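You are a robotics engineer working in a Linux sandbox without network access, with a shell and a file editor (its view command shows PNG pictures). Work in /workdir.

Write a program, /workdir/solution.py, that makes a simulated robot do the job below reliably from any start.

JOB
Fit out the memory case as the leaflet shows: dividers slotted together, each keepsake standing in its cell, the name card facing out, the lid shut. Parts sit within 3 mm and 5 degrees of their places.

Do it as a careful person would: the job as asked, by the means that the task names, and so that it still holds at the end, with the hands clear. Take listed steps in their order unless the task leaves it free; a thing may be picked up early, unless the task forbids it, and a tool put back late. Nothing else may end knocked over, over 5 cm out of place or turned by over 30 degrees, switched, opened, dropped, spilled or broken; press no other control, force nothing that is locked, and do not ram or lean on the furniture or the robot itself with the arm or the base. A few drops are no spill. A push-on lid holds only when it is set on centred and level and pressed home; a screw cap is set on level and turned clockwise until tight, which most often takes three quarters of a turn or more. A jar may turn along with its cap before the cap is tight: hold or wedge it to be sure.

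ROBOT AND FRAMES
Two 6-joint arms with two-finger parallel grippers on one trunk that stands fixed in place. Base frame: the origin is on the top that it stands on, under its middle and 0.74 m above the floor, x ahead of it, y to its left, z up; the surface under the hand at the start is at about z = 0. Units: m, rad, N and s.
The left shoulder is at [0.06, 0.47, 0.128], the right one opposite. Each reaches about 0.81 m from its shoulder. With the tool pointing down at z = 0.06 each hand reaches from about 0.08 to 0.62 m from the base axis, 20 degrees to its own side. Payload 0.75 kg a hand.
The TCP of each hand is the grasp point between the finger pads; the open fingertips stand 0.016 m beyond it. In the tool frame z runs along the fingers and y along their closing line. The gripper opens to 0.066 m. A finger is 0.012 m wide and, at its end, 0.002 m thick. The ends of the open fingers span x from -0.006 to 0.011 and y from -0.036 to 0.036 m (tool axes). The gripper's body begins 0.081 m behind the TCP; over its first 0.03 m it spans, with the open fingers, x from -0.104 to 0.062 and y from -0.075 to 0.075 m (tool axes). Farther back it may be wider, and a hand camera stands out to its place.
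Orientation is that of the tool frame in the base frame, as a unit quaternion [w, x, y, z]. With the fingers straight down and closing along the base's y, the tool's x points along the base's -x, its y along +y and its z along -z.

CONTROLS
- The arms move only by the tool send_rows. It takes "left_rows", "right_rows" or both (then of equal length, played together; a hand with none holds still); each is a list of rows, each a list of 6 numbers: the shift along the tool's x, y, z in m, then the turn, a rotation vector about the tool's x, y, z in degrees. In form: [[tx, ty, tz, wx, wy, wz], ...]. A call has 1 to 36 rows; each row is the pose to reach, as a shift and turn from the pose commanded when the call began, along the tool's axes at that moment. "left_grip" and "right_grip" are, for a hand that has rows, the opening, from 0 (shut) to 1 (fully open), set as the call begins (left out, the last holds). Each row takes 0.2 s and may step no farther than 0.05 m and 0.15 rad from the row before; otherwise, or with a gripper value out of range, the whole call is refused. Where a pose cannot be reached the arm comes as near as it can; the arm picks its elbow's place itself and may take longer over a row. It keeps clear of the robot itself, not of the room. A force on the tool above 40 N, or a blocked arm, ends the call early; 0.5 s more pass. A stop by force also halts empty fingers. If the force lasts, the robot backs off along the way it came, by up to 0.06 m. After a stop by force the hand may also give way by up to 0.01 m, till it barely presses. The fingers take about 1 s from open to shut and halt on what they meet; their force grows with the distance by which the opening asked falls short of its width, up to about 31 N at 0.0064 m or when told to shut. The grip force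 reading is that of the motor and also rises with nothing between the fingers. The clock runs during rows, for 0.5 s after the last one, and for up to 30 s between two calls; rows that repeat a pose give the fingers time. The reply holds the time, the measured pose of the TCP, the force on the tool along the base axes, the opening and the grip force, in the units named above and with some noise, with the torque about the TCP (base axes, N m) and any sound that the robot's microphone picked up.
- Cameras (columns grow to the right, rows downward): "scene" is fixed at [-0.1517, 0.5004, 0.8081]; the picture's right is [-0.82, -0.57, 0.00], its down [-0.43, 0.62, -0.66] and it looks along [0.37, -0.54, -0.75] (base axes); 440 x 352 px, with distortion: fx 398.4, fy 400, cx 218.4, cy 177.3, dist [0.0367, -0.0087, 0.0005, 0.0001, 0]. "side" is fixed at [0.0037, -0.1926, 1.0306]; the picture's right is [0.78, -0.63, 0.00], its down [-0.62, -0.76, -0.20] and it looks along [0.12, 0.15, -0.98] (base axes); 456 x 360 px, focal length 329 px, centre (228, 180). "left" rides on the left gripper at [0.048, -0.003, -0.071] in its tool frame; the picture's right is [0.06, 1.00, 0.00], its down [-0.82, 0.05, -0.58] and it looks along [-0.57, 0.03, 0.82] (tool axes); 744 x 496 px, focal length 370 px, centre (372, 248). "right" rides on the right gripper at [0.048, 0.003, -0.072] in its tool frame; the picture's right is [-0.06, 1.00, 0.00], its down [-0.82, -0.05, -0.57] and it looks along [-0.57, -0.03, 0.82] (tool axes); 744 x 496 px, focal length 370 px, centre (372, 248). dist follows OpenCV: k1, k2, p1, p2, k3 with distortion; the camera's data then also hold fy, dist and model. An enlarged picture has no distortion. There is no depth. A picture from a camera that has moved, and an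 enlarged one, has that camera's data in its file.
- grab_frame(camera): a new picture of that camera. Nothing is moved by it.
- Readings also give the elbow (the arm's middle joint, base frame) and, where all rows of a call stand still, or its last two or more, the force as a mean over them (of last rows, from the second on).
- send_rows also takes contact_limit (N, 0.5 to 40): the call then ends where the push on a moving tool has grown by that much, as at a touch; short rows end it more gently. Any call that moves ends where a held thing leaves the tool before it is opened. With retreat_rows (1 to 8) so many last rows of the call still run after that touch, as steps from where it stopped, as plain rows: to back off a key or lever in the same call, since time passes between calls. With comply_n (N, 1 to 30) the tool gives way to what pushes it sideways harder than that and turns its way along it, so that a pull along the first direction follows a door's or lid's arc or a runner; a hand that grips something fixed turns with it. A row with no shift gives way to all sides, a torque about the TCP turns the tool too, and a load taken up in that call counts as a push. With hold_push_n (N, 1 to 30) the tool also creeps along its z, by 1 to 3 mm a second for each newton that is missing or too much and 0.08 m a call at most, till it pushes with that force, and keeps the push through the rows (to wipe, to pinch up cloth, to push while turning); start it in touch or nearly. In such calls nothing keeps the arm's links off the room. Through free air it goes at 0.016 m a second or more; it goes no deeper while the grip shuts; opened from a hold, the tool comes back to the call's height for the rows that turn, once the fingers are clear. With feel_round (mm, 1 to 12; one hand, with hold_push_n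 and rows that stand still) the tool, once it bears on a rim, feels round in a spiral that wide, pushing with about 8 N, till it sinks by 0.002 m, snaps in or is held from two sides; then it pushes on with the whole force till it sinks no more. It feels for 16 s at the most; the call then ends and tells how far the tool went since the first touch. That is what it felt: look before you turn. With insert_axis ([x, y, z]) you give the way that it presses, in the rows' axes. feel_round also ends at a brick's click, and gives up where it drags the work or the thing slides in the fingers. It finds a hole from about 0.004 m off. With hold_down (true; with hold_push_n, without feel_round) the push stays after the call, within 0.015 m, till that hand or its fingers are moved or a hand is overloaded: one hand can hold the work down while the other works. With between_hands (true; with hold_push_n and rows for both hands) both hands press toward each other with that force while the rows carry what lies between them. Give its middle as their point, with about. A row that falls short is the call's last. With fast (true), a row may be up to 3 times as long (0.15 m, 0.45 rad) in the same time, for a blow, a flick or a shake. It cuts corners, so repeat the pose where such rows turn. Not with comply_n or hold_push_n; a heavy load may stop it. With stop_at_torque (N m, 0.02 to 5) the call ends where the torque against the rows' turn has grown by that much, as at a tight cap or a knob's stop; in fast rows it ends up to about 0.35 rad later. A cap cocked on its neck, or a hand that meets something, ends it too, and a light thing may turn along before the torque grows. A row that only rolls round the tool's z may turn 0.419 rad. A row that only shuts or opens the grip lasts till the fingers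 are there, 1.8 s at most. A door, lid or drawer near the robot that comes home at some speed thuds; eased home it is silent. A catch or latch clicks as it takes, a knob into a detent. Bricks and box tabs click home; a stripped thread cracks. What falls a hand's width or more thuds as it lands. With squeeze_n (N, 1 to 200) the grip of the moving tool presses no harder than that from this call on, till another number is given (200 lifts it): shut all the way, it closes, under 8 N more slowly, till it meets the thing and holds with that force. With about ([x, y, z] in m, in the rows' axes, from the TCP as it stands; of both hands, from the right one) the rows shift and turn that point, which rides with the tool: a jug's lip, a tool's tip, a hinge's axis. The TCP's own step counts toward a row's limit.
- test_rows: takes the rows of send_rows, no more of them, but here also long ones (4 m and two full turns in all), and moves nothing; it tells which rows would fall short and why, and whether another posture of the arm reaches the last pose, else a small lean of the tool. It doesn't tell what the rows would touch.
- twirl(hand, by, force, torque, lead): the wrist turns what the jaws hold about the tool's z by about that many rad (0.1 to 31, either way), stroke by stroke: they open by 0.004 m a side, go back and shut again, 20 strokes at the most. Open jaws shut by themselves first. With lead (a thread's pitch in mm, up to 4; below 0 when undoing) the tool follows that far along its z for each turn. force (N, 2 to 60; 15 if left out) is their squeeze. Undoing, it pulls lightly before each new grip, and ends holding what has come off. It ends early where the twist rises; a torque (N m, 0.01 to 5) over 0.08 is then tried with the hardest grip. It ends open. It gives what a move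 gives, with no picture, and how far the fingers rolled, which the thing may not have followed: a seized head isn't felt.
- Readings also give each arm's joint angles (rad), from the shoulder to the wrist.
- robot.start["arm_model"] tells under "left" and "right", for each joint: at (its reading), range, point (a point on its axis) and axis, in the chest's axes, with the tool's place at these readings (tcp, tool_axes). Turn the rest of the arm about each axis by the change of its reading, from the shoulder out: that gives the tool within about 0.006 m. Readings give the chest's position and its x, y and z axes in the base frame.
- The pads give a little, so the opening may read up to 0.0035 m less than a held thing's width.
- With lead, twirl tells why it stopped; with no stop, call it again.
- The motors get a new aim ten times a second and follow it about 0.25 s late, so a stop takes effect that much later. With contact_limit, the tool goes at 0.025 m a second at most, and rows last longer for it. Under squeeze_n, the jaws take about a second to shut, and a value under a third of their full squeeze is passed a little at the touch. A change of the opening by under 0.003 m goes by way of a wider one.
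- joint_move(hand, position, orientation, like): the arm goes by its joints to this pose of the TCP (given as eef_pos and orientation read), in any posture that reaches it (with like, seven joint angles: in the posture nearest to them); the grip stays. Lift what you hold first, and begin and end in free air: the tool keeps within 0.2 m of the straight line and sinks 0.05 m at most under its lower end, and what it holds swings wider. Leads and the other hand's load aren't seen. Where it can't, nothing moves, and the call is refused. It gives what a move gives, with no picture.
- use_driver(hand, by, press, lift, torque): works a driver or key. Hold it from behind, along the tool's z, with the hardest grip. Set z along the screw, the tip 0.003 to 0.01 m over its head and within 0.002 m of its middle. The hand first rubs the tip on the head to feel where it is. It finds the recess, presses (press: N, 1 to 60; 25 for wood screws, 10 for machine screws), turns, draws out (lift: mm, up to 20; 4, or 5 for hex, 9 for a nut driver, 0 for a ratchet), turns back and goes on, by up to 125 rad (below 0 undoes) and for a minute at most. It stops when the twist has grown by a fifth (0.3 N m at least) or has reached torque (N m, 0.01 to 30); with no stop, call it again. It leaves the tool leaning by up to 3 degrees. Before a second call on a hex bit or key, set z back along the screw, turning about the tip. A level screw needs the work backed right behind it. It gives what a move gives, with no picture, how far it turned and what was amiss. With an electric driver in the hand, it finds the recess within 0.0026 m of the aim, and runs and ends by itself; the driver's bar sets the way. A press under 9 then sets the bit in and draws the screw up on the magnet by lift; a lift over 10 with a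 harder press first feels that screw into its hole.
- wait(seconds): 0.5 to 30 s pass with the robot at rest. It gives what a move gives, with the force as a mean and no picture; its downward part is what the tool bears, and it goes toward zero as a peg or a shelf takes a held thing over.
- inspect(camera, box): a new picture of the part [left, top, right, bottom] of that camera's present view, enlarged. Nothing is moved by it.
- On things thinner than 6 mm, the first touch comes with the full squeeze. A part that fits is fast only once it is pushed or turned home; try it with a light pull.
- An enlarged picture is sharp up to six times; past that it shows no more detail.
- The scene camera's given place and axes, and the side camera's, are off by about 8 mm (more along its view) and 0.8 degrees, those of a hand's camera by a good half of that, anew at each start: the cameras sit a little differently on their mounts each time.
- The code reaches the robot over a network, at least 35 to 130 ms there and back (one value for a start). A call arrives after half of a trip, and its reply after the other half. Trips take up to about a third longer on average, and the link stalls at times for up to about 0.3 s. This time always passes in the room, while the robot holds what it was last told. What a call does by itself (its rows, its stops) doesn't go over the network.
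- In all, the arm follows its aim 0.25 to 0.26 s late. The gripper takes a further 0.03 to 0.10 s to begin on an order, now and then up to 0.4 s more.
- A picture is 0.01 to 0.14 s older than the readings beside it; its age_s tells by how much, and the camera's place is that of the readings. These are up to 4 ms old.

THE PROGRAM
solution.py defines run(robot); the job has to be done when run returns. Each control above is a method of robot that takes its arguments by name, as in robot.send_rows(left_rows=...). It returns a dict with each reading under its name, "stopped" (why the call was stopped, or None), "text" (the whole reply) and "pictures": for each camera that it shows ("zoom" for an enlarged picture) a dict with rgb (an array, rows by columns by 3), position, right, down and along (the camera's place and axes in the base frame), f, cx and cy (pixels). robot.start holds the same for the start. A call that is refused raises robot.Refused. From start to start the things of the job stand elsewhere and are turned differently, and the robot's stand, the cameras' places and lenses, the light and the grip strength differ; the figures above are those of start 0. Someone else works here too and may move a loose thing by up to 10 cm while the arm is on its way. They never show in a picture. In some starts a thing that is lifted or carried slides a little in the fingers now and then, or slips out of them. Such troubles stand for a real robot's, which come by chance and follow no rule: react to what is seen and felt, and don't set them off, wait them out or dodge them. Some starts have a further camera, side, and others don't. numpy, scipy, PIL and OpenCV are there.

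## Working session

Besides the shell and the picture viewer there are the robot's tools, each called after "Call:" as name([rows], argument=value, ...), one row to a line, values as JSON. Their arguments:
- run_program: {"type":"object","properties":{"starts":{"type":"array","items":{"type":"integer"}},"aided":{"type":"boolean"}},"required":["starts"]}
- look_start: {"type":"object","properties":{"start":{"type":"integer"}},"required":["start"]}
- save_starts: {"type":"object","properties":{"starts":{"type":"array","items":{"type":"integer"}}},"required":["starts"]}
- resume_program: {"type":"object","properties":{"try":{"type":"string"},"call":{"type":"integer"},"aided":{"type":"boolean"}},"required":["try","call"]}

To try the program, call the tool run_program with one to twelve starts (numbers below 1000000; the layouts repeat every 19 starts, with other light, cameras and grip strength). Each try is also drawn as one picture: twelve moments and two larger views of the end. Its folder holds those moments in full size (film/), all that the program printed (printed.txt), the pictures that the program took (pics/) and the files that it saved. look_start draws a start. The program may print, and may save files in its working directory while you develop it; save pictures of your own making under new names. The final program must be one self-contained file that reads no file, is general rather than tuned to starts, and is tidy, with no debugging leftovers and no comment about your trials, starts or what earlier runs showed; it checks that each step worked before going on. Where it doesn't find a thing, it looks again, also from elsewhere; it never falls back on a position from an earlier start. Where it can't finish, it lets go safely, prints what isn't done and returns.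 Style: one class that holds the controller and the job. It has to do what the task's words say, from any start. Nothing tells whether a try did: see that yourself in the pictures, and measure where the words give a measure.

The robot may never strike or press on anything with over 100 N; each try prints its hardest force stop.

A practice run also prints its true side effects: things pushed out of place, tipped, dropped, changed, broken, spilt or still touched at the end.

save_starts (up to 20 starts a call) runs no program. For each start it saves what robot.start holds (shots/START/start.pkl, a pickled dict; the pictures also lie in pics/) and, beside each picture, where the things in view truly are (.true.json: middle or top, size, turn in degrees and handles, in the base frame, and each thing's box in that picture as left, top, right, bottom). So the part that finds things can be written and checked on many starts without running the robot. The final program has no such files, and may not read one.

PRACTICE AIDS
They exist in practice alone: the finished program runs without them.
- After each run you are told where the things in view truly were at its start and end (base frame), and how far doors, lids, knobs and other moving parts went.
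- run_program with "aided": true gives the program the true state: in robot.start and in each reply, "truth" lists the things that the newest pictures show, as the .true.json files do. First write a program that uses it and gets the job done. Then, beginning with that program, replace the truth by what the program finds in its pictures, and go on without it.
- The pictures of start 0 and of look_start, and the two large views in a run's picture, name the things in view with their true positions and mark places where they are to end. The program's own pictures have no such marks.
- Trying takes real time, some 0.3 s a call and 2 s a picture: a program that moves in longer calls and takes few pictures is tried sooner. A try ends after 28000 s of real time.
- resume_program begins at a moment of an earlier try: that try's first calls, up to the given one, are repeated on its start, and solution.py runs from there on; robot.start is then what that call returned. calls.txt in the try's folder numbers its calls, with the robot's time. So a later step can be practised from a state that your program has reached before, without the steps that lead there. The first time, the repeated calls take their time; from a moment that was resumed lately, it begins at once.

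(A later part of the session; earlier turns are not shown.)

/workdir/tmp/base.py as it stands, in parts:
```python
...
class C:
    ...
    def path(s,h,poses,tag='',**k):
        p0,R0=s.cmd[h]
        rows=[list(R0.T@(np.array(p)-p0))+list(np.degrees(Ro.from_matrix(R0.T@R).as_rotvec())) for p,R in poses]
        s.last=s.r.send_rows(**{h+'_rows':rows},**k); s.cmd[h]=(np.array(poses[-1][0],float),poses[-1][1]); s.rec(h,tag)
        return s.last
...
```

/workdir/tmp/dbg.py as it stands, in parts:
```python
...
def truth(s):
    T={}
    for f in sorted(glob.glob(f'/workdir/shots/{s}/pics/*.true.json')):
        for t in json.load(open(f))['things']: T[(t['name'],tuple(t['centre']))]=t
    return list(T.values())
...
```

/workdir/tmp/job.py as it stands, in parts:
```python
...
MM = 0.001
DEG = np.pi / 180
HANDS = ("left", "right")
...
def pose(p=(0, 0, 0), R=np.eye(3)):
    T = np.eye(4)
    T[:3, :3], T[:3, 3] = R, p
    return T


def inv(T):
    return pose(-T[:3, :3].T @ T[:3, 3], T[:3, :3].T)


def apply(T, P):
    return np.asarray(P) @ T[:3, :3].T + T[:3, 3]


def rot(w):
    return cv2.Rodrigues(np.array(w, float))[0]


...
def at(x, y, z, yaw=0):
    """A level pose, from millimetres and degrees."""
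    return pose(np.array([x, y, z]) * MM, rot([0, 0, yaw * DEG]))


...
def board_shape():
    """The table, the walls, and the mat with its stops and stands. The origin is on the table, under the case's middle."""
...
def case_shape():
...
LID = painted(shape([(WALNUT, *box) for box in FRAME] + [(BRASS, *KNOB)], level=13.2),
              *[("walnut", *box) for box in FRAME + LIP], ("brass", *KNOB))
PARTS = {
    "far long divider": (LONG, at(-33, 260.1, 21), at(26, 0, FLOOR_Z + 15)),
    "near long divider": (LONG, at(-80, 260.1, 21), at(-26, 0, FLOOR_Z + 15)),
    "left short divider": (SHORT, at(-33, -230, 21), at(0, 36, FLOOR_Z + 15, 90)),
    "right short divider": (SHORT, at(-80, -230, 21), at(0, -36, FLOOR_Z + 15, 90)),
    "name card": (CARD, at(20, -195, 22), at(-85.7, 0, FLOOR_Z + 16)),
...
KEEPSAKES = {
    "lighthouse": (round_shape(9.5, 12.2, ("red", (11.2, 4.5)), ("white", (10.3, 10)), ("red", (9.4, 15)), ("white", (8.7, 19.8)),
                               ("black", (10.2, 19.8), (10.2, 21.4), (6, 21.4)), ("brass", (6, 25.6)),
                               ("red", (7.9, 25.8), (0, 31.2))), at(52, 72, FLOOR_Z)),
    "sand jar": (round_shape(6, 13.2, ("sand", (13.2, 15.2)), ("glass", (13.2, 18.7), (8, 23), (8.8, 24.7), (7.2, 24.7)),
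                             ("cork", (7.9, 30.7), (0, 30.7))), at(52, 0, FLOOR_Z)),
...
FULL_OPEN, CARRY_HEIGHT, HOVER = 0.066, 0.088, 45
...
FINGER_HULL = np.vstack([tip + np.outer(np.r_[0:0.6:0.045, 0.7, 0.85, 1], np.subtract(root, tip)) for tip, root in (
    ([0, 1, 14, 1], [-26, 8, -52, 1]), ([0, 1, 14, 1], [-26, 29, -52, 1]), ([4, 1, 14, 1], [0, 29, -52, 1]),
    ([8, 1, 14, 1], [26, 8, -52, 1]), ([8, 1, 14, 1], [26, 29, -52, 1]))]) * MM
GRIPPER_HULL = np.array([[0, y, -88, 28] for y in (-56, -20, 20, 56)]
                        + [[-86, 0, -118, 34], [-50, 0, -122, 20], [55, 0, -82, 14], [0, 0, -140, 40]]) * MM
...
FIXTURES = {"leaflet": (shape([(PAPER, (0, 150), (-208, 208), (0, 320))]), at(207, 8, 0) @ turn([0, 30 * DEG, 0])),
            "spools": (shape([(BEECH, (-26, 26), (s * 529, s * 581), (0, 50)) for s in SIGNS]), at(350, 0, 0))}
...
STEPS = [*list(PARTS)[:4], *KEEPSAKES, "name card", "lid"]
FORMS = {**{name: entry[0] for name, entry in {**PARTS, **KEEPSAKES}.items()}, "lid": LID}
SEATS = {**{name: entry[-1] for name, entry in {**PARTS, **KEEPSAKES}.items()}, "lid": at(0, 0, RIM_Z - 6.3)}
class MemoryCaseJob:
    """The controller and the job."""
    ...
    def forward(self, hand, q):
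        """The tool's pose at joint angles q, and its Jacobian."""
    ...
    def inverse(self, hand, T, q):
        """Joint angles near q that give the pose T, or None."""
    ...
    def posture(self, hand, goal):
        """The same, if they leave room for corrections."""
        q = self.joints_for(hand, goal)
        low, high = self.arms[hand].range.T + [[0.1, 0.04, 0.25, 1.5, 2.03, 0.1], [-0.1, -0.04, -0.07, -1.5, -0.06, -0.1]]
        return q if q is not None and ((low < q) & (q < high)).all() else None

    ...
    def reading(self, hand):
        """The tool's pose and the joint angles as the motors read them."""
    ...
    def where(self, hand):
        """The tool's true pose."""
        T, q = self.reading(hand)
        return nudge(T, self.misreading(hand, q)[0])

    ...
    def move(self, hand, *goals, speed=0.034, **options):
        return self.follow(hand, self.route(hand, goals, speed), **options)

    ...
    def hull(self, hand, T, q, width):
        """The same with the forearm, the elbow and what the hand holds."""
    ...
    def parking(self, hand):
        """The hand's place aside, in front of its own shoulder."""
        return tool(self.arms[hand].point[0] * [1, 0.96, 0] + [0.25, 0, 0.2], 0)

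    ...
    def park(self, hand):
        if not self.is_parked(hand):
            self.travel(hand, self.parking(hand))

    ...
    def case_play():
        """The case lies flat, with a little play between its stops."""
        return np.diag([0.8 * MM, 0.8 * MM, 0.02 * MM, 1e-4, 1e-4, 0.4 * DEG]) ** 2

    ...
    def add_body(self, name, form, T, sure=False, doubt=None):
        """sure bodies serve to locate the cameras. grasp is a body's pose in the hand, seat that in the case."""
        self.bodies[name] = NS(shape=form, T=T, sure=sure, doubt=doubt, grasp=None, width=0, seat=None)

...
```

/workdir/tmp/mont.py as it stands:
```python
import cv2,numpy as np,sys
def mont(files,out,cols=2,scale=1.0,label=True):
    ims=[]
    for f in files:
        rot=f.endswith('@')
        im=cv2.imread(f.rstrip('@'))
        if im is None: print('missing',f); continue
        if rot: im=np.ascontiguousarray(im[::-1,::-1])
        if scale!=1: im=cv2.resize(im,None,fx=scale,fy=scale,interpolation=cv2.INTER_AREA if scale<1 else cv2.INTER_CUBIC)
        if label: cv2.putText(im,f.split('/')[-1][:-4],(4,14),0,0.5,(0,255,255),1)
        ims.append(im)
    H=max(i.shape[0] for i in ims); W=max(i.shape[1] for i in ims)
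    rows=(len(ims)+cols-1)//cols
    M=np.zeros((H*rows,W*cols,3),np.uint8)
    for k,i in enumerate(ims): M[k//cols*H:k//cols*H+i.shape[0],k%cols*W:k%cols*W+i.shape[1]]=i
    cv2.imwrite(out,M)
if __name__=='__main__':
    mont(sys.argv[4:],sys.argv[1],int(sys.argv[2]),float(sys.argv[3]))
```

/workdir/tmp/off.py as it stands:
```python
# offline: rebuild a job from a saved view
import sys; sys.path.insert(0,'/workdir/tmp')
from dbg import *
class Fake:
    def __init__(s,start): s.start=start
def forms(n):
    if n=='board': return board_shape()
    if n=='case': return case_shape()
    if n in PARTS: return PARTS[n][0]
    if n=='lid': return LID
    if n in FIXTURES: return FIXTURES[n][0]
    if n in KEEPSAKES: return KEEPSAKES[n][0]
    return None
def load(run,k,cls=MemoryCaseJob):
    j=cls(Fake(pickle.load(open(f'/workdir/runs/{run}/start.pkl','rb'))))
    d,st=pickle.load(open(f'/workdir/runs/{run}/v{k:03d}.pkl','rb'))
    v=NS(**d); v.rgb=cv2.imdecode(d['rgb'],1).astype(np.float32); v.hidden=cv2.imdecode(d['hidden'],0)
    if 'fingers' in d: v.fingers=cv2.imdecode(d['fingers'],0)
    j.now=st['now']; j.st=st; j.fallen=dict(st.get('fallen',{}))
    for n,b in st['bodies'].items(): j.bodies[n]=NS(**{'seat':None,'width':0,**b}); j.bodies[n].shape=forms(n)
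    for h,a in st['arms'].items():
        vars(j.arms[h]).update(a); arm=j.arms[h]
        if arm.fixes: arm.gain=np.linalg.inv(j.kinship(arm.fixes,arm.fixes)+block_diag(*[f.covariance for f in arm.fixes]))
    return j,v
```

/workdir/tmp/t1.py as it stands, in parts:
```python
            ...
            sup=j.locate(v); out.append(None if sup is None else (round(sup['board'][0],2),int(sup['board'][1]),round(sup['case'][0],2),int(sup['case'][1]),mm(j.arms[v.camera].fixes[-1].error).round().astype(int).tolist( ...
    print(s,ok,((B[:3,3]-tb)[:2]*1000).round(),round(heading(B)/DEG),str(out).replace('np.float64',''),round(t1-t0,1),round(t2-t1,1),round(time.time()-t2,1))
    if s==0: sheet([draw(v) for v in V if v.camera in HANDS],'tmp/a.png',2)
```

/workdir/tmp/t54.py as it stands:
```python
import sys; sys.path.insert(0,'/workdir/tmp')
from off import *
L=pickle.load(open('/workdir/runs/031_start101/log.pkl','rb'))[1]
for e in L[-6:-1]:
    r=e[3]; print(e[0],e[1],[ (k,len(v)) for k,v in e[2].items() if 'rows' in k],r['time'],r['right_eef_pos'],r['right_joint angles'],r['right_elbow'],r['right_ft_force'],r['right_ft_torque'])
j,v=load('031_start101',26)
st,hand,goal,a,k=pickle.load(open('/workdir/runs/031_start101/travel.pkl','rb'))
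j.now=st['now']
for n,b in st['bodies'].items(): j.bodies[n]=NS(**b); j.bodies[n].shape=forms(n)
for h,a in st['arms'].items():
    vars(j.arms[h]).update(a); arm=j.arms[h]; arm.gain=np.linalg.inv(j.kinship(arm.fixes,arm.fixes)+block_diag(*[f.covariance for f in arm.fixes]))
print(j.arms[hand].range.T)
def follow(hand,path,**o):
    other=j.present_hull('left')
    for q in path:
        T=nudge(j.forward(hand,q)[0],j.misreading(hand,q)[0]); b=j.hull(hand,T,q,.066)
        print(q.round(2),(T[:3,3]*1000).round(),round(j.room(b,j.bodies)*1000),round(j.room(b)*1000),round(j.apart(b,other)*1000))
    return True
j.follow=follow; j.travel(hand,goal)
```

```bash
cd /workdir; export OMP_NUM_THREADS=1 OPENBLAS_NUM_THREADS=1; python3 tmp/t54.py; nproc; sed -n 150,228p src/20_models.py
```

```text
67 send_rows [('left_rows', 1)] 127.9 [0.3142, -0.4308, 0.2013] [0.084, -0.349, 0.0, 2.021, 0.089, 1.447, 0.134] [0.0131, -0.4741, 0.4301] [-2.3, -0.2, -1.5] [-0.03, -0.02, -0.02]
68 send_rows [('left_rows', 3)] 129.2 [0.3143, -0.4308, 0.2014] [0.084, -0.349, 0.0, 2.021, 0.089, 1.447, 0.134] [0.0131, -0.4741, 0.4301] [-2.0, 0.1, -2.5] [-0.02, -0.08, -0.05]
69 send_rows [('left_rows', 14)] 132.7 [0.3144, -0.431, 0.2016] [0.084, -0.349, 0.0, 2.019, 0.089, 1.447, 0.134] [0.0131, -0.4741, 0.4301] [-2.4, 0.2, -1.3] [-0.04, -0.04, -0.05]
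70 send_rows [('right_rows', 11)] 135.0 [0.2049, -0.2992, 0.1705] [0.995, -0.592, 0.0, 2.32, -0.154, 1.196, 0.641] [-0.0039, -0.569, 0.41] [-0.8, 1.6, -2.8] [0.09, -0.11, -0.06]
71 send_rows [('left_rows', 17)] 139.3 [0.2061, -0.301, 0.1708] [0.976, -0.592, 0.0, 2.318, -0.141, 1.199, 0.635] [-0.0059, -0.5678, 0.4101] [0.1, 1.7, -2.4] [-0.07, 0.01, -0.07]
[[-3.054 -1.815  0.185 -3.054 -1.833 -3.054]
 [ 3.054  1.222  2.76   3.054  2.199  3.054]]
[ 0.08 -0.35  2.02  0.09  1.45  0.13] [ 310. -451.  199.] 116 111 240
[ 0.18 -0.4   2.07  0.06  1.42  0.18] [ 297. -435.  194.] 105 104 217
[ 0.3  -0.45  2.13  0.03  1.38  0.24] [ 283. -416.  190.] 93 92 193
[ 0.44 -0.5   2.19 -0.01  1.35  0.32] [ 267. -395.  185.] 83 75 169
[ 0.62 -0.55  2.24 -0.05  1.3   0.42] [ 248. -370.  179.] 73 53 145
[ 0.83 -0.58  2.29 -0.1   1.25  0.54] [ 228. -342.  173.] 67 31 125
[ 1.03 -0.58  2.32 -0.16  1.18  0.66] [ 206. -312.  166.] 64 16 106
[ 1.21 -0.57  2.35 -0.21  1.11  0.76] [ 184. -284.  160.] 65 11 100
[ 1.35 -0.54  2.36 -0.25  1.03  0.83] [ 164. -257.  154.] 65 15 87
[ 1.44 -0.5   2.37 -0.28  0.96  0.86] [ 145. -235.  148.] 56 23 81
[ 1.51 -0.47  2.37 -0.3   0.88  0.87] [ 129. -215.  144.] 65 32 81
[ 1.56 -0.43  2.37 -0.31  0.81  0.86] [ 114. -197.  139.] 76 43 83
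1
    points, normals, kinds = [], [], []
    for a, b, paint in zip(outline, outline[1:], paints):
        rings = int(np.linalg.norm(b - a) / spacing) + 1
        for r, z in a + np.outer(np.arange(rings) + 0.5, b - a) / rings:
            count = int(2 * np.pi * r / spacing) + 3
            out = np.exp(1j * (np.arange(count) * 2 * np.pi / count + len(points)))
            (dr, dz), arc = (b - a) / rings, 2 * np.pi * r / count
            points.append(np.c_[r * out.real, r * out.imag, np.full(count, z)])
            normals.append(np.c_[dz * out.real, dz * out.imag, np.full(count, -dr)] * arc)
            kinds += [paint] * count
    return NS(points=np.vstack(points), normals=np.vstack(normals), paint=np.array(kinds))


# Flat parts: their shape, where they wait on the board and where they belong in the case.
LONG, SHORT = divider_shape(PLY, "ply", 105.4, 36, 1), divider_shape(TEAL, "teal", 75.4, 26, -1)
CARD = painted(shape([(PAPER, (-1, 1), (-25, 25), (-16, 16))], printed=True), ("sea", (-1, 0), (-25, 25), (-16, -8)),
               ("cream", (-1, 0), (-25, 25), (-8, 16)), ("kraft", (0, 1), (-25, 25), (-16, 16)))
# The lid's frame, knob and lip, about the middle of its underside.
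FRAME = [box for s in SIGNS for box in (((s * 68, s * 84), (-114, 114), (6.3, 13.2)), ((-68, 68), (s * 98, s * 114), (6.3, 13.2)))]
LIP = [box for s in SIGNS for box in (((s * 71, s * 75), (-105, 105), (0, 6.3)), ((-71, 71), (s * 101, s * 105), (0, 6.3)))]
KNOB = (-11, 11), (-11, 11), (9.5, 30.5)
LID = painted(shape([(WALNUT, *box) for box in FRAME] + [(BRASS, *KNOB)], level=13.2),
              *[("walnut", *box) for box in FRAME + LIP], ("brass", *KNOB))
PARTS = {
    "far long divider": (LONG, at(-33, 260.1, 21), at(26, 0, FLOOR_Z + 15)),
    "near long divider": (LONG, at(-80, 260.1, 21), at(-26, 0, FLOOR_Z + 15)),
    "left short divider": (SHORT, at(-33, -230, 21), at(0, 36, FLOOR_Z + 15, 90)),
    "right short divider": (SHORT, at(-80, -230, 21), at(0, -36, FLOOR_Z + 15, 90)),
    "name card": (CARD, at(20, -195, 22), at(-85.7, 0, FLOOR_Z + 16)),
}

# Keepsakes in the leaflet's order: their shape and the middle of their cell.
KEEPSAKES = {
    "lighthouse": (round_shape(9.5, 12.2, ("red", (11.2, 4.5)), ("white", (10.3, 10)), ("red", (9.4, 15)), ("white", (8.7, 19.8)),
                               ("black", (10.2, 19.8), (10.2, 21.4), (6, 21.4)), ("brass", (6, 25.6)),
                               ("red", (7.9, 25.8), (0, 31.2))), at(52, 72, FLOOR_Z)),
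    "sand jar": (round_shape(6, 13.2, ("sand", (13.2, 15.2)), ("glass", (13.2, 18.7), (8, 23), (8.8, 24.7), (7.2, 24.7)),
                             ("cork", (7.9, 30.7), (0, 30.7))), at(52, 0, FLOOR_Z)),
    "shell": (round_shape(8, 9, ("lilac", (14.5, 3), (17.3, 8.5), (16, 15), (11, 20), (4, 22), (0, 22))), at(52, -72, FLOOR_Z)),
    "compass": (round_shape(7, 17.3, ("brass", (17.3, 12.5), (15.5, 13.8), (14.4, 14)), ("dial", (0, 14))), at(0, 72, FLOOR_Z)),
    "pebble": (round_shape(5, 9, ("granite", (15.5, 3), (17.7, 8), (15.3, 14.4), (6, 18.8), (0, 18.8))), at(0, 0, FLOOR_Z)),
    "buoy": (round_shape(5.5, 8, ("orange", (13.5, 4), (14.5, 8)), ("white", (15.5, 8), (15.5, 12.5), (14.5, 12.5)),
                         ("orange", (12.7, 18.3), (3, 22.5)), ("black", (2.9, 30), (0, 30))), at(0, -72, FLOOR_Z)),
    "reel": (round_shape(8, 15.1, ("ply", (15.1, 2.8), (13.6, 2.8)), ("navy", (13.6, 23.2), (15.1, 23.2), (15.1, 26)),
                         ("blue", (0, 26))), at(-52, 72, FLOOR_Z)),
    "larch cone": (round_shape(5.5, 9.5, ("brown", (14.5, 4), (15, 10.3), (11.8, 20.7), (2, 31), (0, 31))), at(-52, 0, FLOOR_Z)),
    "film tub": (round_shape(12, 15.1, ("pine", (15.1, 24.3)), ("moss", (16.2, 24.3), (16.2, 29)), ("green", (0, 29))),
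                 at(-52, -72, FLOOR_Z)),
}
# The angles between the fingers and a keepsake's axis on its way to its cell or to a free spot, and the turns about that axis.
CELL_PITCHES = (0, 7, -7, 14, -14, 20, -20)
SPOT_PITCHES = CELL_PITCHES + tuple(s * pitch for pitch in range(25, 181, 5) for s in SIGNS)
ROUND_TURNS = np.array([at(0, 0, 0, yaw) for yaw in range(0, 360, 15)])
# Level places where a keepsake can be set down on its way, to be taken anew.
FREE_SPOTS = [(x, y, MAT_Z) for x in (145, 100) for y in (0, -50, 50, -170, -230)] + [(-56, -230, MAT_Z)] + [(-160, y, 0) for y in (0, -70, 70, -140)]

# A finger's outline as its camera sees it (tool frame, y outwards from the pad), and the camera's mount.
FINGER = np.array([[-18.63, 4.62, -33.88], [-0.81, -0.39, 14.96], [6.36, -0.33, 15.06],
                   [8.72, 1.09, 16.11], [14.78, 14.1, -13.88]]) * MM
MOUNT = {"left": pose((0.04745, -0.00266, -0.07186), rot([-0.48989, -0.46196, 1.45888])),
         "right": pose((0.04744, 0.00277, -0.07101), rot([-0.46912, -0.49831, 1.57474]))}
FULL_OPEN, CARRY_HEIGHT, HOVER = 0.066, 0.088, 45
# After so many stops by force, or so many seconds, the job is given up.
MOST_KNOCKS, LONGEST_TIME = 3, 1800
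# Balls (x, y, z, radius) along a finger's corners and round the rest of the gripper, in the tool frame.
FINGER_HULL = np.vstack([tip + np.outer(np.r_[0:0.6:0.045, 0.7, 0.85, 1], np.subtract(root, tip)) for tip, root in (
    ([0, 1, 14, 1], [-26, 8, -52, 1]), ([0, 1, 14, 1], [-26, 29, -52, 1]), ([4, 1, 14, 1], [0, 29, -52, 1]),
    ([8, 1, 14, 1], [26, 8, -52, 1]), ([8, 1, 14, 1], [26, 29, -52, 1]))]) * MM
GRIPPER_HULL = np.array([[0, y, -88, 28] for y in (-56, -20, 20, 56)]
                        + [[-86, 0, -118, 34], [-50, 0, -122, 20], [55, 0, -82, 14], [0, 0, -140, 40]]) * MM
# The leaflet's stand leans back from just behind the board; spools of twine stand by the wall.
FIXTURES = {"leaflet": (shape([(PAPER, (0, 150), (-208, 208), (0, 320))]), at(207, 8, 0) @ turn([0, 30 * DEG, 0])),
            "spools": (shape([(BEECH, (-26, 26), (s * 529, s * 581), (0, 50)) for s in SIGNS]), at(350, 0, 0))}
# The leaflet's order, and where everything belongs in the case.
STEPS = [*list(PARTS)[:4], *KEEPSAKES, "name card", "lid"]
FORMS = {**{name: entry[0] for name, entry in {**PARTS, **KEEPSAKES}.items()}, "lid": LID}
SEATS = {**{name: entry[-1] for name, entry in {**PARTS, **KEEPSAKES}.items()}, "lid": at(0, 0, RIM_Z - 6.3)}
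```

```bash
cd /workdir; export OMP_NUM_THREADS=1 OPENBLAS_NUM_THREADS=1; ls runs/*/log.pkl | wc -l; cat > tmp/t60.py <<'E'
import sys; sys.path.insert(0,'/workdir/tmp')
from off import *
out=[]
for f in sorted(glob.glob('/workdir/runs/*/log.pkl'))[::-1]:
    run=f.split('/')[-2]
    if run[:3]=='029' or run[:3]<'015': continue
    try: L=pickle.load(open(f,'rb'))[1]; j=MemoryCaseJob(Fake(pickle.load(open(f'/workdir/runs/{run}/start.pkl','rb'))))
    except Exception as e: continue
    prev=j.now
    for n,k,a,r in L:
        for hand in HANDS:
            rows=a.get(hand+'_rows')
            if rows and len(rows)>5 and np.linalg.norm(rows[-1][:3])>0.12:
                j.now=prev; T0,q=j.reading(hand); Q=[q]; E=[]
                for row in rows:
                    T=T0@pose(row[:3],rot(np.array(row[3:])*DEG)); q=j.inverse(hand,T,Q[-1])
                    if q is None: break
                    Q.append(q); E.append(j.hull(hand,T,q,.066)[-1,:3])
                if len(E)<2: continue
                Q=np.array(Q); E=np.array(E); s=np.sign(j.arms[hand].point[0,1])
                out.append((run,n,hand,(E[:,1]*s).max().round(3),E[:,0].min().round(3),np.abs(np.diff(Q[:,0])).max().round(3),Q[:,1].min().round(2),Q[:,2].max().round(2),r['stopped']))
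        if 'right_joint angles' in r: prev=r
print(len(out))
R=[o for o in out if o[2]=='right']
print('elbow y'); [print(o) for o in sorted(R,key=lambda o:-o[3])[:14]]
print('speed'); [print(o) for o in sorted(out,key=lambda o:-o[5])[:10]]
print('q1'); [print(o) for o in sorted(out,key=lambda o:o[6])[:8]]
print('stopped'); [print(o) for o in out if o[-1] and 'left the' not in o[-1]]
E
timeout 200 python3 tmp/t60.py | sed 's/np.float64//g'; grep -n "def board_shape" -A22 src/20_models.py
```

```text
75
2169
elbow y
('022_start35', 72, 'right', (0.58), (-0.034), (0.235), (-0.62), (2.38), None)
('016_start3', 74, 'right', (0.578), (0.002), (0.072), (-0.66), (2.55), None)
('028_start54', 71, 'right', (0.576), (-0.037), (0.235), (-0.62), (2.39), None)
('031_start101', 70, 'right', (0.575), (-0.03), (0.208), (-0.6), (2.37), 'stopped in row 8 (right hand): the arm was blocked; the commanded pose is now the measured one')
('031_start101', 57, 'right', (0.572), (-0.021), (0.208), (-0.58), (2.39), None)
('028_start48', 473, 'right', (0.569), (-0.018), (0.186), (-0.57), (2.34), None)
('017_start9', 580, 'right', (0.568), (-0.026), (0.192), (-0.58), (2.27), None)
('028_start54', 58, 'right', (0.567), (-0.028), (0.191), (-0.58), (2.43), None)
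('017_start10', 447, 'right', (0.564), (-0.025), (0.227), (-0.57), (2.29), None)
('031_start101', 36, 'right', (0.563), (-0.024), (0.206), (-0.57), (2.37), None)
('026_start63', 207, 'right', (0.563), (-0.032), (0.134), (-0.56), (2.58), None)
('028_start54', 39, 'right', (0.562), (-0.03), (0.189), (-0.58), (2.43), None)
('026_start63', 217, 'right', (0.562), (0.039), (0.052), (-0.51), (2.62), None)
('024_start1014', 439, 'right', (0.562), (-0.019), (0.199), (-0.56), (2.36), None)
speed
('026_start75', 402, 'left', (0.573), (-0.047), (0.267), (-0.63), (2.33), None)
('015_start6', 91, 'left', (0.546), (-0.027), (0.242), (-0.53), (2.28), None)
('028_start48', 430, 'left', (0.554), (-0.048), (0.241), (-0.61), (2.3), None)
('031_start105', 67, 'right', (0.559), (-0.026), (0.239), (-0.56), (2.32), None)
('031_start105', 101, 'right', (0.561), (-0.019), (0.237), (-0.55), (2.32), None)
('016_start18', 88, 'left', (0.562), (-0.033), (0.237), (-0.58), (2.29), None)
('028_start52', 61, 'right', (0.555), (-0.012), (0.236), (-0.53), (2.35), None)
('026_start69', 65, 'right', (0.554), (-0.024), (0.236), (-0.55), (2.3), None)
('028_start54', 71, 'right', (0.576), (-0.037), (0.235), (-0.62), (2.39), None)
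('022_start35', 72, 'right', (0.58), (-0.034), (0.235), (-0.62), (2.38), None)
q1
('016_start3', 74, 'right', (0.578), (0.002), (0.072), (-0.66), (2.55), None)
('026_start75', 87, 'left', (0.577), (-0.047), (0.227), (-0.63), (2.33), None)
('026_start75', 111, 'left', (0.579), (-0.04), (0.222), (-0.63), (2.32), None)
('026_start75', 402, 'left', (0.573), (-0.047), (0.267), (-0.63), (2.33), None)
('028_start54', 71, 'right', (0.576), (-0.037), (0.235), (-0.62), (2.39), None)
('022_start35', 72, 'right', (0.58), (-0.034), (0.235), (-0.62), (2.38), None)
('028_start48', 430, 'left', (0.554), (-0.048), (0.241), (-0.61), (2.3), None)
('031_start101', 70, 'right', (0.575), (-0.03), (0.208), (-0.6), (2.37), 'stopped in row 8 (right hand): the arm was blocked; the commanded pose is now the measured one')
stopped
('031_start101', 70, 'right', (0.575), (-0.03), (0.208), (-0.6), (2.37), 'stopped in row 8 (right hand): the arm was blocked; the commanded pose is now the measured one')
67:def board_shape():
68-    """The table, the walls, and the mat with its stops and stands. The origin is on the table, under the case's middle."""
69-    boxes = [(TABLE, (-2000, 2000), (-2000, 2000), (-10, 0)), (MAT, MAT_X, MAT_Y, (0, MAT_Z)),
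70-             (TABLE, (420, 2000), (-2000, 2000), (0, 900)), (TABLE, (-2000, 2000), (-2000, -640), (0, 900))]
71-    for s in SIGNS:
72-        for t in SIGNS:
73-            boxes += [(BEECH, (t * 85, t * 90), (s * 87, s * 120), (6, 13.7)),
74-                      (BEECH, (t * 57, t * 90), (s * 115, s * 120), (6, 13.7))]
75-        boxes += [(BEECH, (x + s * 2.6, x + s * 7.5), (y - 10, y + 10), (6, 17.7))
76-                  for x in (-80, -33) for y in (190.1, 330.1, -175, -285)]
77-        boxes += [(BEECH, (20 + s * 1.6, 20 + s * 6.5), (-205, -185), (6, 17.7))]
78-    lines = [((x, -368, 6), (x, 378, 6)) for x in -107.16 + 25.4 * np.arange(12)]
79-    lines += [((-108, y, 6), (178, y, 6)) for y in -364.35 + 25.4 * np.arange(30)]
80-    return shape(boxes, lines)
81-
82-
83-def case_shape():
84-    boxes = [(LINING, (-76.1, 76.1), (-106.1, 106.1), (6, FLOOR_Z)),
85-             (BRASS, (-89.3, -83.9), (-26.5, 26.5), (10.3, 11.2)), (BRASS, (-89.3, -87.5), (-26.5, 26.5), (10.3, 14.8))]
86-    for s in SIGNS:
87-        boxes += [(WALNUT, (s * 76.1, s * 83.9), (-114, 114), (6, RIM_Z)),
88-                  (WALNUT, (-83.9, 83.9), (s * 106.1, s * 114), (6, RIM_Z)),
89-                  (BRASS, (-89.3, -83.9), (s * 26.5, s * 29.1), (10.3, 31.9)),
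```

```bash
cd /workdir; export OMP_NUM_THREADS=1 OPENBLAS_NUM_THREADS=1; cat > tmp/dry.py <<'E'
# kinematic dry run: no vision, the arms follow exactly
import sys; sys.path.insert(0,'/workdir/tmp')
from off import *
import traceback
KN={'lighthouse':'model lighthouse','sand jar':'little sand jar','shell':'sea urchin shell','compass':'pocket compass','pebble':'beach pebble','buoy':'model buoy','reel':'kite string reel','larch cone':'larch cone','film tub':'green-topped film tub'}
class Dry(MemoryCaseJob):
    def __init__(s,start,off=(0,0,0,0),keeps=False):
        super().__init__(Fake(pickle.load(open(f'/workdir/shots/{start}/start.pkl','rb'))))
        s.now=dict(s.now); s.q={h:MemoryCaseJob.reading(s,h)[1] for h in HANDS}; s.wall=1; s.rows=0; s.least=[]
        T=truth(start); L=[t for t in T if t['name']=='long divider']
        o=np.array([min(t['centre'][0] for t in L)+.080,L[0]['centre'][1]-.260,0]) if L else np.array([.265,-.015,0]); s.o=o
        board=pose(o)@at(*off)
        s.add_body("board", board_shape(), board, sure=True); s.add_body("case", case_shape(), board, sure=True, doubt=s.case_play())
        for name,(form,place) in FIXTURES.items(): s.add_body(name,form,board@place)
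        for name,(form,stand,_) in PARTS.items(): s.add_body(name,form,board@stand,sure=True)
        for t in T:
            if t['name']=='glazed lid': s.add_body('lid',LID,board@at(*(np.array(t['centre'])-o)[:2]/MM,5,t.get('yaw',t.get('turn',0))))
            for n,k in KN.items():
                if t['name']==k: s.add_body(n,FORMS[n],board@pose(np.array(t['centre'])-o-[0,0,t['size'][2]/2]))
        for h in HANDS: s.setq(h,s.posture(h,s.parking(h)))
        s.keeps=keeps
    def setq(s,h,q): s.q[h]=q; s.now[h+'_eef_pos']=s.forward(h,q)[0][:3,3]
    def reading(s,h): return s.forward(h,s.q[h])[0],s.q[h]
    def follow(s,h,path,**k):
        s.setq(h,path[-1]); s.rows+=len(path)
        if h=='right':
            for q in path: s.wall=min(s.wall,apply(inv(s.bodies['board'].T),MemoryCaseJob.hull(s,h,s.forward(h,q)[0],q,.066)[len(FINGER_HULL)*2+len(GRIPPER_HULL)+6,:3])[1]+.64)
        if s.arms[h].held: b=s.bodies[s.arms[h].held]; b.T=s.where(h)@b.grasp
        return True
    def set_grip(s,h,w,**k): s.now[h+'_opening']=w if w else s.w; s.arms[h].grip=w/FULL_OPEN; return s.now[h+'_opening']
    def take_hold(s,h,n,hold,w): s.w=w; super().take_hold(h,n,hold,w)
    def look(s,*a,**k): pass
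    def sight(s,h,n): return 0
    def find(s,n,before=None): assert n in s.bodies,n
    def lower_divider(s,h,n,seat): s.move(h,s.bodies['case'].T@seat@inv(s.bodies[n].grasp))
    lower_card=lower_divider
    def lower_lid(s,h,seat): s.lower_divider(h,'lid',seat)
    def measure_lid(s,h,seat): return np.zeros((4,3))
    def check_seat(s,h,n,seat): s.bodies[n].seat=seat; return True
    def go(s):
        for n in STEPS:
            try:
                if n in KEEPSAKES and not (s.keeps and n in s.bodies):
                    s.add_body(n,FORMS[n],s.bodies['case'].T@SEATS[n]); s.bodies[n].seat=SEATS[n]; continue
                if n not in s.bodies: s.add_body(n,LID,s.bodies['board'].T@at(90,265,5))
                (s.fit_part if n in PARTS else s.stand_keepsake if n in KEEPSAKES else s.shut_lid)(n)
            except Trouble as t:
                s.tb=traceback.extract_tb(t.__traceback__)
                return f'{n}: {t} '+'>'.join(f.name for f in s.tb[1:])
        try:
            for h in HANDS: s.park(h)
        except Trouble as t: return f'end: {t}'
        return 'ok'
if __name__=='__main__':
    for a in sys.argv[1:]:
        t=time.time(); j=Dry(int(a)); r=j.go(); print(a,j.o.round(3),r,'elbow-wall',round(j.wall*1000),'rows',j.rows,round(time.time()-t),'s',flush=True)
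E
python3 - <<'E'
import sys; sys.path.insert(0,'/workdir/tmp')
from dbg import *
for s in list(range(38))+[102,6003]:
    T=truth(s); L=[t for t in T if t['name']=='long divider']; l=[t for t in T if t['name']=='glazed lid']
    print(s,(round(min(t['centre'][0] for t in L)+.080,3),round(L[0]['centre'][1]-.260,3)) if L else None,l[0]['centre'] if l else None,end=' | ')
print(l[0])
E
timeout 280 python3 tmp/dry.py 6003 102
```

```text
0 (0.265, -0.015) [0.358, 0.25, 0.021] | 1 (0.265, -0.015) [0.358, 0.25, 0.021] | 2 (0.315, -0.015) [0.408, 0.25, 0.021] | 3 (0.315, -0.065) [0.408, 0.2, 0.021] | 4 (0.265, -0.015) [0.358, 0.25, 0.021] | 5 (0.265, -0.015) [0.358, 0.25, 0.021] | 6 (0.265, -0.015) [0.42, 0.329, 0.02] | 7 (0.265, -0.015) [0.358, 0.25, 0.021] | 8 (0.265, -0.015) [0.358, 0.25, 0.021] | 9 (0.265, -0.015) [0.37, 0.348, 0.021] | 10 (0.265, -0.015) [0.369, 0.298, 0.021] | 11 (0.315, -0.065) [0.408, 0.2, 0.021] | 12 (0.265, -0.015) [0.345, 0.308, 0.021] | 13 (0.265, -0.015) [0.358, 0.25, 0.021] | 14 (0.265, -0.015) [0.358, 0.25, 0.021] | 15 (0.265, -0.015) [0.336, 0.291, 0.021] | 16 (0.265, -0.065) [0.358, 0.2, 0.021] | 17 (0.265, -0.015) [0.386, 0.321, 0.021] | 18 (0.215, -0.015) [0.308, 0.25, 0.021] | 19 (0.265, -0.015) [0.358, 0.25, 0.021] | 20 (0.265, -0.015) [0.358, 0.25, 0.021] | 21 (0.315, -0.015) [0.408, 0.25, 0.021] | 22 (0.315, -0.065) [0.408, 0.2, 0.021] | 23 (0.265, -0.015) [0.358, 0.25, 0.021] | 24 (0.265, -0.015) [0.358, 0.25, 0.021] | 25 (0.265, -0.015) [0.42, 0.328, 0.02] | 26 (0.265, -0.015) [0.358, 0.25, 0.021] | 27 (0.265, -0.015) [0.358, 0.25, 0.021] | 28 (0.265, -0.015) [0.37, 0.348, 0.021] | 29 (0.265, -0.015) [0.369, 0.298, 0.021] | 30 (0.315, -0.065) [0.408, 0.2, 0.021] | 31 (0.265, -0.015) [0.345, 0.308, 0.021] | 32 (0.265, -0.015) [0.358, 0.25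, 0.021] | 33 (0.265, -0.015) [0.358, 0.25, 0.021] | 34 (0.265, -0.015) [0.336, 0.291, 0.021] | 35 (0.265, -0.065) [0.358, 0.2, 0.021] | 36 (0.265, -0.015) [0.386, 0.321, 0.021] | 37 (0.215, -0.015) [0.308, 0.25, 0.021] | 102 (0.265, -0.015) [0.358, 0.25, 0.021] | 6003 (0.215, -0.015) [0.308, 0.25, 0.021] | {'name': 'glazed lid', 'centre': [0.308, 0.25, 0.021], 'size': [0.228, 0.168, 0.03], 'yaw': -90.0, 'tilt': 0, 'foot_top_z': [0.006, 0.037], 'box': [160, 28, 259, 123]}
6003 [ 0.215 -0.015  0.   ] ok elbow-wall 97 rows 492 10 s
102 [ 0.265 -0.015  0.   ] ok elbow-wall 96 rows 480 10 s
```

```bash
cd /workdir; export OMP_NUM_THREADS=1 OPENBLAS_NUM_THREADS=1; cat > tmp/t61.py <<'E'
import sys; sys.path.insert(0,'/workdir/tmp')
from dry import *
class Noisy(Dry):
    def __init__(s,start,seed,**k):
        r=np.random.default_rng(seed*100+start); s.dq={h:r.normal(0,1,6)*np.array([10,20,20,20,30,20])*1e-3+np.array([0,15,15,0,10,0])*1e-3*0 for h in HANDS}
        super().__init__(start,(*r.normal(0,5,2),0,r.normal(0,0.8)),**k)
    def misreading(s,h,q,doubt=False): return s.forward(h,q)[1]@s.dq[h],None
    def only(s,names):
        for n in STEPS:
            if n in names: break
            s.add_body(n,FORMS[n],s.bodies['case'].T@SEATS[n]); s.bodies[n].seat=SEATS[n]
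        try:
            for n in names: (s.fit_part if n in PARTS else s.shut_lid)(n)
        except Trouble as t: return f'{n}: {t} '+'>'.join(f.name for f in traceback.extract_tb(t.__traceback__)[1:])
        return 'ok'
if __name__=='__main__':
    mode=sys.argv[1]
    for a in sys.argv[3:]:
        for seed in range(*eval(sys.argv[2])):
            t=time.time(); j=Noisy(int(a),seed); r=j.go() if mode=='all' else j.only(mode.split(',')); print(a,seed,r,'elbow-wall',round(j.wall*1000),'rows',j.rows,round(time.time()-t),'s',flush=True)
E
timeout 100 python3 tmp/t61.py lid 0,12 6003
```

```text
6003 0 ok elbow-wall 102 rows 70 1 s
6003 1 ok elbow-wall 95 rows 71 1 s
6003 2 ok elbow-wall 93 rows 71 1 s
6003 3 ok elbow-wall 98 rows 71 1 s
6003 4 ok elbow-wall 115 rows 71 1 s
6003 5 ok elbow-wall 119 rows 72 1 s
6003 6 ok elbow-wall 102 rows 71 1 s
6003 7 ok elbow-wall 96 rows 71 2 s
6003 8 ok elbow-wall 111 rows 71 1 s
6003 9 ok elbow-wall 99 rows 70 1 s
6003 10 ok elbow-wall 105 rows 72 2 s
6003 11 ok elbow-wall 98 rows 71 2 s
```

```bash
cd /workdir; export OMP_NUM_THREADS=1 OPENBLAS_NUM_THREADS=1; cp -r src tmp/src_bak8; sed -n 1,110p runs/030_start105/calls.txt | awk '{printf "%s:%s%s ", $1,$2,($4=="send_rows"?"":"*")}'; echo; ls runs/030_start105/pics/*.png | xargs -n1 basename | head -50 | tr '\n' ' '; echo;  sed -n 1,140p runs/030_start101/calls.txt | awk '{printf "%s:%s%s ", $1,$2,($4=="send_rows"?"":"*")}'; echo; ls runs/030_start101/pics/*.png | xargs -n1 basename | tr '\n' ' '; sed -n 60,109p src/10_head.py
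```

```text
1:3.2 2:3.3* 3:10.8 4:12.5 5:12.6* 6:19.3 7:23.5 8:23.6* 9:29.9 10:30.0* 11:35.4 12:35.5* 13:40.9 14:44.6 15:44.7* 16:48.8 17:48.9* 18:53.4 19:53.5* 20:60.2 21:62.0 22:62.1* 23:66.9 24:71.0 25:71.0* 26:72.4 27:72.5* 28:74.6 29:75.8 30:76.6 31:77.6 32:78.8 33:82.3 34:85.3 35:85.4* 36:86.0* 37:87.6 38:90.4 39:90.5* 40:90.8* 41:92.2 42:93.0 43:93.8 44:94.6 45:97.2 46:97.3* 47:97.7* 48:99.3 49:100.1 50:100.9 51:101.7 52:104.3 53:104.4* 54:104.8* 55:106.5 56:107.3 57:108.1 58:108.9 59:111.7 60:111.8* 61:112.3* 62:113.7 63:114.5 64:115.3 65:116.1 66:118.9 67:119.0* 68:119.5* 69:121.3 70:122.1 71:122.9 72:123.7 73:126.7 74:126.8* 75:127.3* 76:128.6 77:129.4 78:130.2 79:131.2 80:134.4 81:134.5* 82:135.0* 83:136.5 84:137.3 85:138.1 86:138.9 87:141.6 88:141.7* 89:142.1* 90:143.6 91:145.1 92:146.9 93:148.5 94:152.0 95:153.6 96:153.7* 97:166.2 98:166.3* 99:182.3 100:182.4* 101:190.8 102:190.9* 103:197.9 104:201.9 105:201.9* 106:210.4 107:210.5* 108:223.0 109:226.9 110:227.0* 
000_left.png 000_right.png 000_scene.png 000_side.png 002_left.png 006_right.png 010_right.png 013_right.png 016_right.png 020_left.png 023_left.png 025_left.png 029_right.png 033_left.png 036_left.png 046_left.png 047_zoom.png 051_left.png 052_zoom.png 059_left.png 060_zoom.png 067_left.png 068_zoom.png 075_left.png 076_zoom.png 083_left.png 084_zoom.png 091_left.png 092_zoom.png 099_left.png 100_zoom.png 107_left.png 108_zoom.png 116_left.png 119_left.png 122_left.png 124_zoom.png 128_right.png 131_right.png 135_left.png 137_left.png 148_left.png 149_zoom.png 150_zoom.png 160_left.png 164_right.png 166_right.png 172_right.png 184_right.png 186_right.png 
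1:3.3 2:3.4* 3:11.5 4:13.2 5:13.3* 6:20.9 7:25.3 8:25.5* 9:32.1 10:32.2* 11:38.6 12:38.7* 13:44.5 14:48.3 15:48.4* 16:53.5 17:53.6* 18:55.0 19:55.9 20:56.7 21:56.8* 22:58.7 23:60.2 24:61.2 25:62.5 26:66.0 27:68.9 28:69.0* 29:69.6* 30:71.4 31:74.5 32:74.6* 33:75.2* 34:76.7 35:79.4 36:79.5* 37:80.0* 38:82.2 39:82.4* 40:82.8* 41:84.4 42:86.1 43:87.5 44:87.6* 45:92.5 46:95.5 47:95.6* 48:96.8 49:96.9* 50:98.7 51:100.0 52:101.2 53:102.5 54:106.0 55:108.4 56:109.5 57:110.5 58:112.2 59:113.6 60:116.2 61:118.2 62:118.3* 63:127.6 64:127.7* 65:129.3 66:129.4* 67:131.4 68:132.7 69:133.5 70:134.6 71:135.8 72:137.3 73:139.7 74:140.5 75:141.6 76:143.2 77:144.7 78:148.6 79:150.6 80:155.7 81:155.8* 82:170.8 83:171.0* 84:172.5 85:173.4 86:174.3 87:174.4* 88:176.5 89:177.8 90:178.6 91:179.4 92:180.3 93:181.5 94:182.6 95:184.2 96:185.9 97:189.5 98:189.6* 99:199.3 100:199.4* 101:203.0 102:203.1* 103:204.5 104:204.7* 105:206.8 106:208.1 107:208.9 108:209.8 109:211.0 110:212.1 111:213.7 112:215.3 113:219.3 114:224.5 115:224.6* 116:230.9 117:231.1* 118:243.5 119:243.6* 120:253.0 121:253.1* 122:254.6 123:255.5 124:255.6* 125:257.8 126:259.1 127:259.9 128:260.8 129:261.6 130:265.1 131:265.9 132:267.6 133:269.6 134:269.8* 135:282.5 136:286.7 137:286.8* 138:288.2 139:288.4* 140:304.4 
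000_left.png 000_right.png 000_scene.png 000_side.png 002_left.png 006_right.png 010_right.png 013_right.png 016_right.png 020_left.png 023_left.png 027_left.png 036_left.png 037_zoom.png 041_left.png 042_zoom.png 046_left.png 047_zoom.png 050_left.png 051_zoom.png 056_zoom.png 060_left.png 062_left.png 078_left.png 081_left.png 083_left.png 101_left.png 104_left.png 108_left.png 120_left.png 123_left.png 125_left.png 127_left.png 140_right.png 142_right.png 145_right.png 147_right.png 150_right.png 161_right.png 165_left.png 167_left.png 170_left.png 173_left.png 175_left.png 179_right.png 181_right.png 192_right.png 194_right.png 196_right.png 198_right.png 
def nudge(T, d, about=None):
    c = T[:3, 3] if about is None else about
    R = rot(d[3:])
    return pose(c + R @ (T[:3, 3] - c) + d[:3], R @ T[:3, :3])


def raised(T, dz):
    return pose((0, 0, dz)) @ T


def above(T, other):
    """Whether two poses differ in little but their height."""
    return np.linalg.norm(T[:2, 3] - other[:2, 3]) < 0.012 and np.linalg.norm(delta(T, other)[3:]) < 0.2


def delta(A, B):
    """The change that takes pose B to pose A."""
    return np.r_[A[:3, 3] - B[:3, 3], Rotation.from_matrix(A[:3, :3] @ B[:3, :3].T).as_rotvec()]


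def lever(r):
    """Carries a change of pose over to the point that lies r from its origin."""
    A = np.eye(6)
    A[:3, 3:] = np.cross(r, np.eye(3))
    return A


def spread(shift, angle, axes=np.eye(4)):
    """A covariance of a pose, from millimetres and degrees along the axes of a pose."""
    root = block_diag(axes[:3, :3], axes[:3, :3]) * np.r_[np.ones(3) * shift * MM, np.ones(3) * angle * DEG]
    return root @ root.T


def heading(T):
    return np.arctan2(T[1, 0], T[0, 0])


def swung(T, p, axis):
    """The pose at p whose z is axis, turned from T no more than that needs."""
    w = np.cross(T[:3, 2], axis) + 1e-9 * T[:3, 0]
    return pose(p, rot(w / np.linalg.norm(w) * np.arctan2(np.linalg.norm(w), T[:3, 2] @ axis)) @ T[:3, :3])


def tool(p, yaw, pitch=0, roll=0):
    """Fingers down, the camera looking towards yaw; pitch swings the fingers that way (degrees)."""
    R = Rotation.from_euler("ZYX", [yaw, -pitch, roll], degrees=True).as_matrix()
    return pose(p, R @ np.diag([-1.0, 1, -1]))

xargs: basename: terminated by signal 13
```

```bash
cd /workdir; P=runs/030_start105/pics; python3 tmp/mont.py tmp/m1.png 4 0.62 $P/046_left.png@ $P/047_zoom.png@ $P/051_left.png@ $P/052_zoom.png@ $P/059_left.png@ $P/060_zoom.png@ $P/067_left.png@ $P/068_zoom.png@ $P/099_left.png@ $P/100_zoom.png@ $P/107_left.png@ $P/108_zoom.png@ $P/116_left.png@ $P/124_zoom.png@ $P/137_left.png@ $P/149_zoom.png@; cat runs/031_start105/printed.txt | head -30
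```

```text
   spot v3 left  [('shell', ([-0.4, -0.1, 0.0], 'tilt', 0)), ('pebble', ([-1.8, 0.6, 0.0], 'tilt', 0)), ('film tub', ([0.3, -0.1, 0.0], 'tilt', 0))]
   spot v4 right  [('lighthouse', ([0.2, 0.1, 0.0], 'tilt', 0)), ('compass', ([-0.7, 0.2, 0.0], 'tilt', 0))]
   spot v7 right  [('sand jar', ([-0.3, -0.0, 0.0], 'tilt', 0)), ('reel', ([0.2, -0.4, 0.0], 'tilt', 0))]
   spot v8 right  []
   spot v9 right  [('larch cone', ([0.5, 1.1, 0.0], 'tilt', 0))]
   spot v10 left  [('lid', ([-0.2, -0.3, -0.1], 'tilt', 0))]
   spot v11 left  []
   spot v12 left  [('buoy', ([-0.2, 0.9, -0.0], 'tilt', 22))]
far long divider call 19 t 52.9
   sight v13 moved 0.5 [100. 101.] tilt 0 off 267.3  
   sight v14 moved 0.4 [112. 112.] tilt 0 off 267.7  
   grasp left 3.2 of 4.0 33.4 [ 0.2  -0.33  1.31 -0.38 -0.22  0.07] pitch 0 call 27
      change [ 1.3 -1.   1.  -0.  -0.2  0. ]       [[2.6, 2.6, 38.4], [2.2, 2.5, 43.9]] [107. 116.] c 32 v 16
      change [-0.2  0.5  0.1 -1.1 -0.  -0. ]       [[-0.0, -0.1, 30.5], [0.1, -0.2, 28.8]] [134. 146.] c 39 v 18
      change [ 0.2 -0.8 -1.4 -0.1 -0.  -0.1]       [[0.4, -1.0, 18.3], [0.4, -1.0, 17.9]] [112. 141.] c 46 v 20
      change [-0.2 -1.2  1.1 -0.2  0.   0.1]       [[0.5, -1.1, 0.8], [0.5, -1.1, 0.8]] [114. 118.] c 49 v 22
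       [[-0.1, -0.7, -0.3], [0.3, -0.7, -0.3]] [ 98. 102.] c 53 v 23
near long divider call 53 t 94.2
   sight v24 moved 0.6 [100. 100.] tilt 0 off 267.1  
   sight v25 moved 0.1 [112. 112.] tilt 0 off 267.1  
   grasp left 3.2 of 4.0 33.0 [ 0.28  0.62 -0.91  0.04  0.07  0.06] pitch 0 call 64
      change [ 1.3 -1.4  0.9  0.  -0.1  0.1]       [[0.3, 1.7, 42.6], [-0.6, 1.6, 46.6]] [115. 125.] c 69 v 27
      change [-0.1  0.   0.4 -2.2 -0.1 -0.3]       [[-0.1, -1.0, 33.5], [0.9, -1.1, 26.2]] [162. 168.] c 73 v 29
      change [ 0.  -1.1 -1.4 -2.1  0.1  0.3]       [[1.8, -1.3, 24.3], [0.2, -1.4, 16.8]] [143. 151.] c 78 v 31
      change [-0.1 -1.4  1.6 -0.6 -0.  -0.1]       [[0.9, -1.4, 22.8], [0.2, -1.4, 21.2]] [148. 161.] c 85 v 33
      change [ 0.1 -1.3 -0.  -1.9  0.   0.3]       [[0.5, -1.5, 20.7], [-0.6, -1.6, 14.7]] [150. 163.] c 89 v 35
      change [ 0.2 -1.6 -0.2 -0.8 -0.  -0. ]       [[0.7, -1.0, 2.3], [0.3, -1.0, 0.1]] [143. 155.] c 92 v 37
      change [-0.2 -0.8  0.7  0.1 -0.  -0.1]       [[0.7, -0.9, -0.4], [0.2, -0.9, 0.3]] [116. 122.] c 95 v 39
       [[0.2, -0.9, -0.2], [0.4, -0.9, -0.2]] [111. 116.] c 99 v 40
left short divider call 99 t 151.1
```

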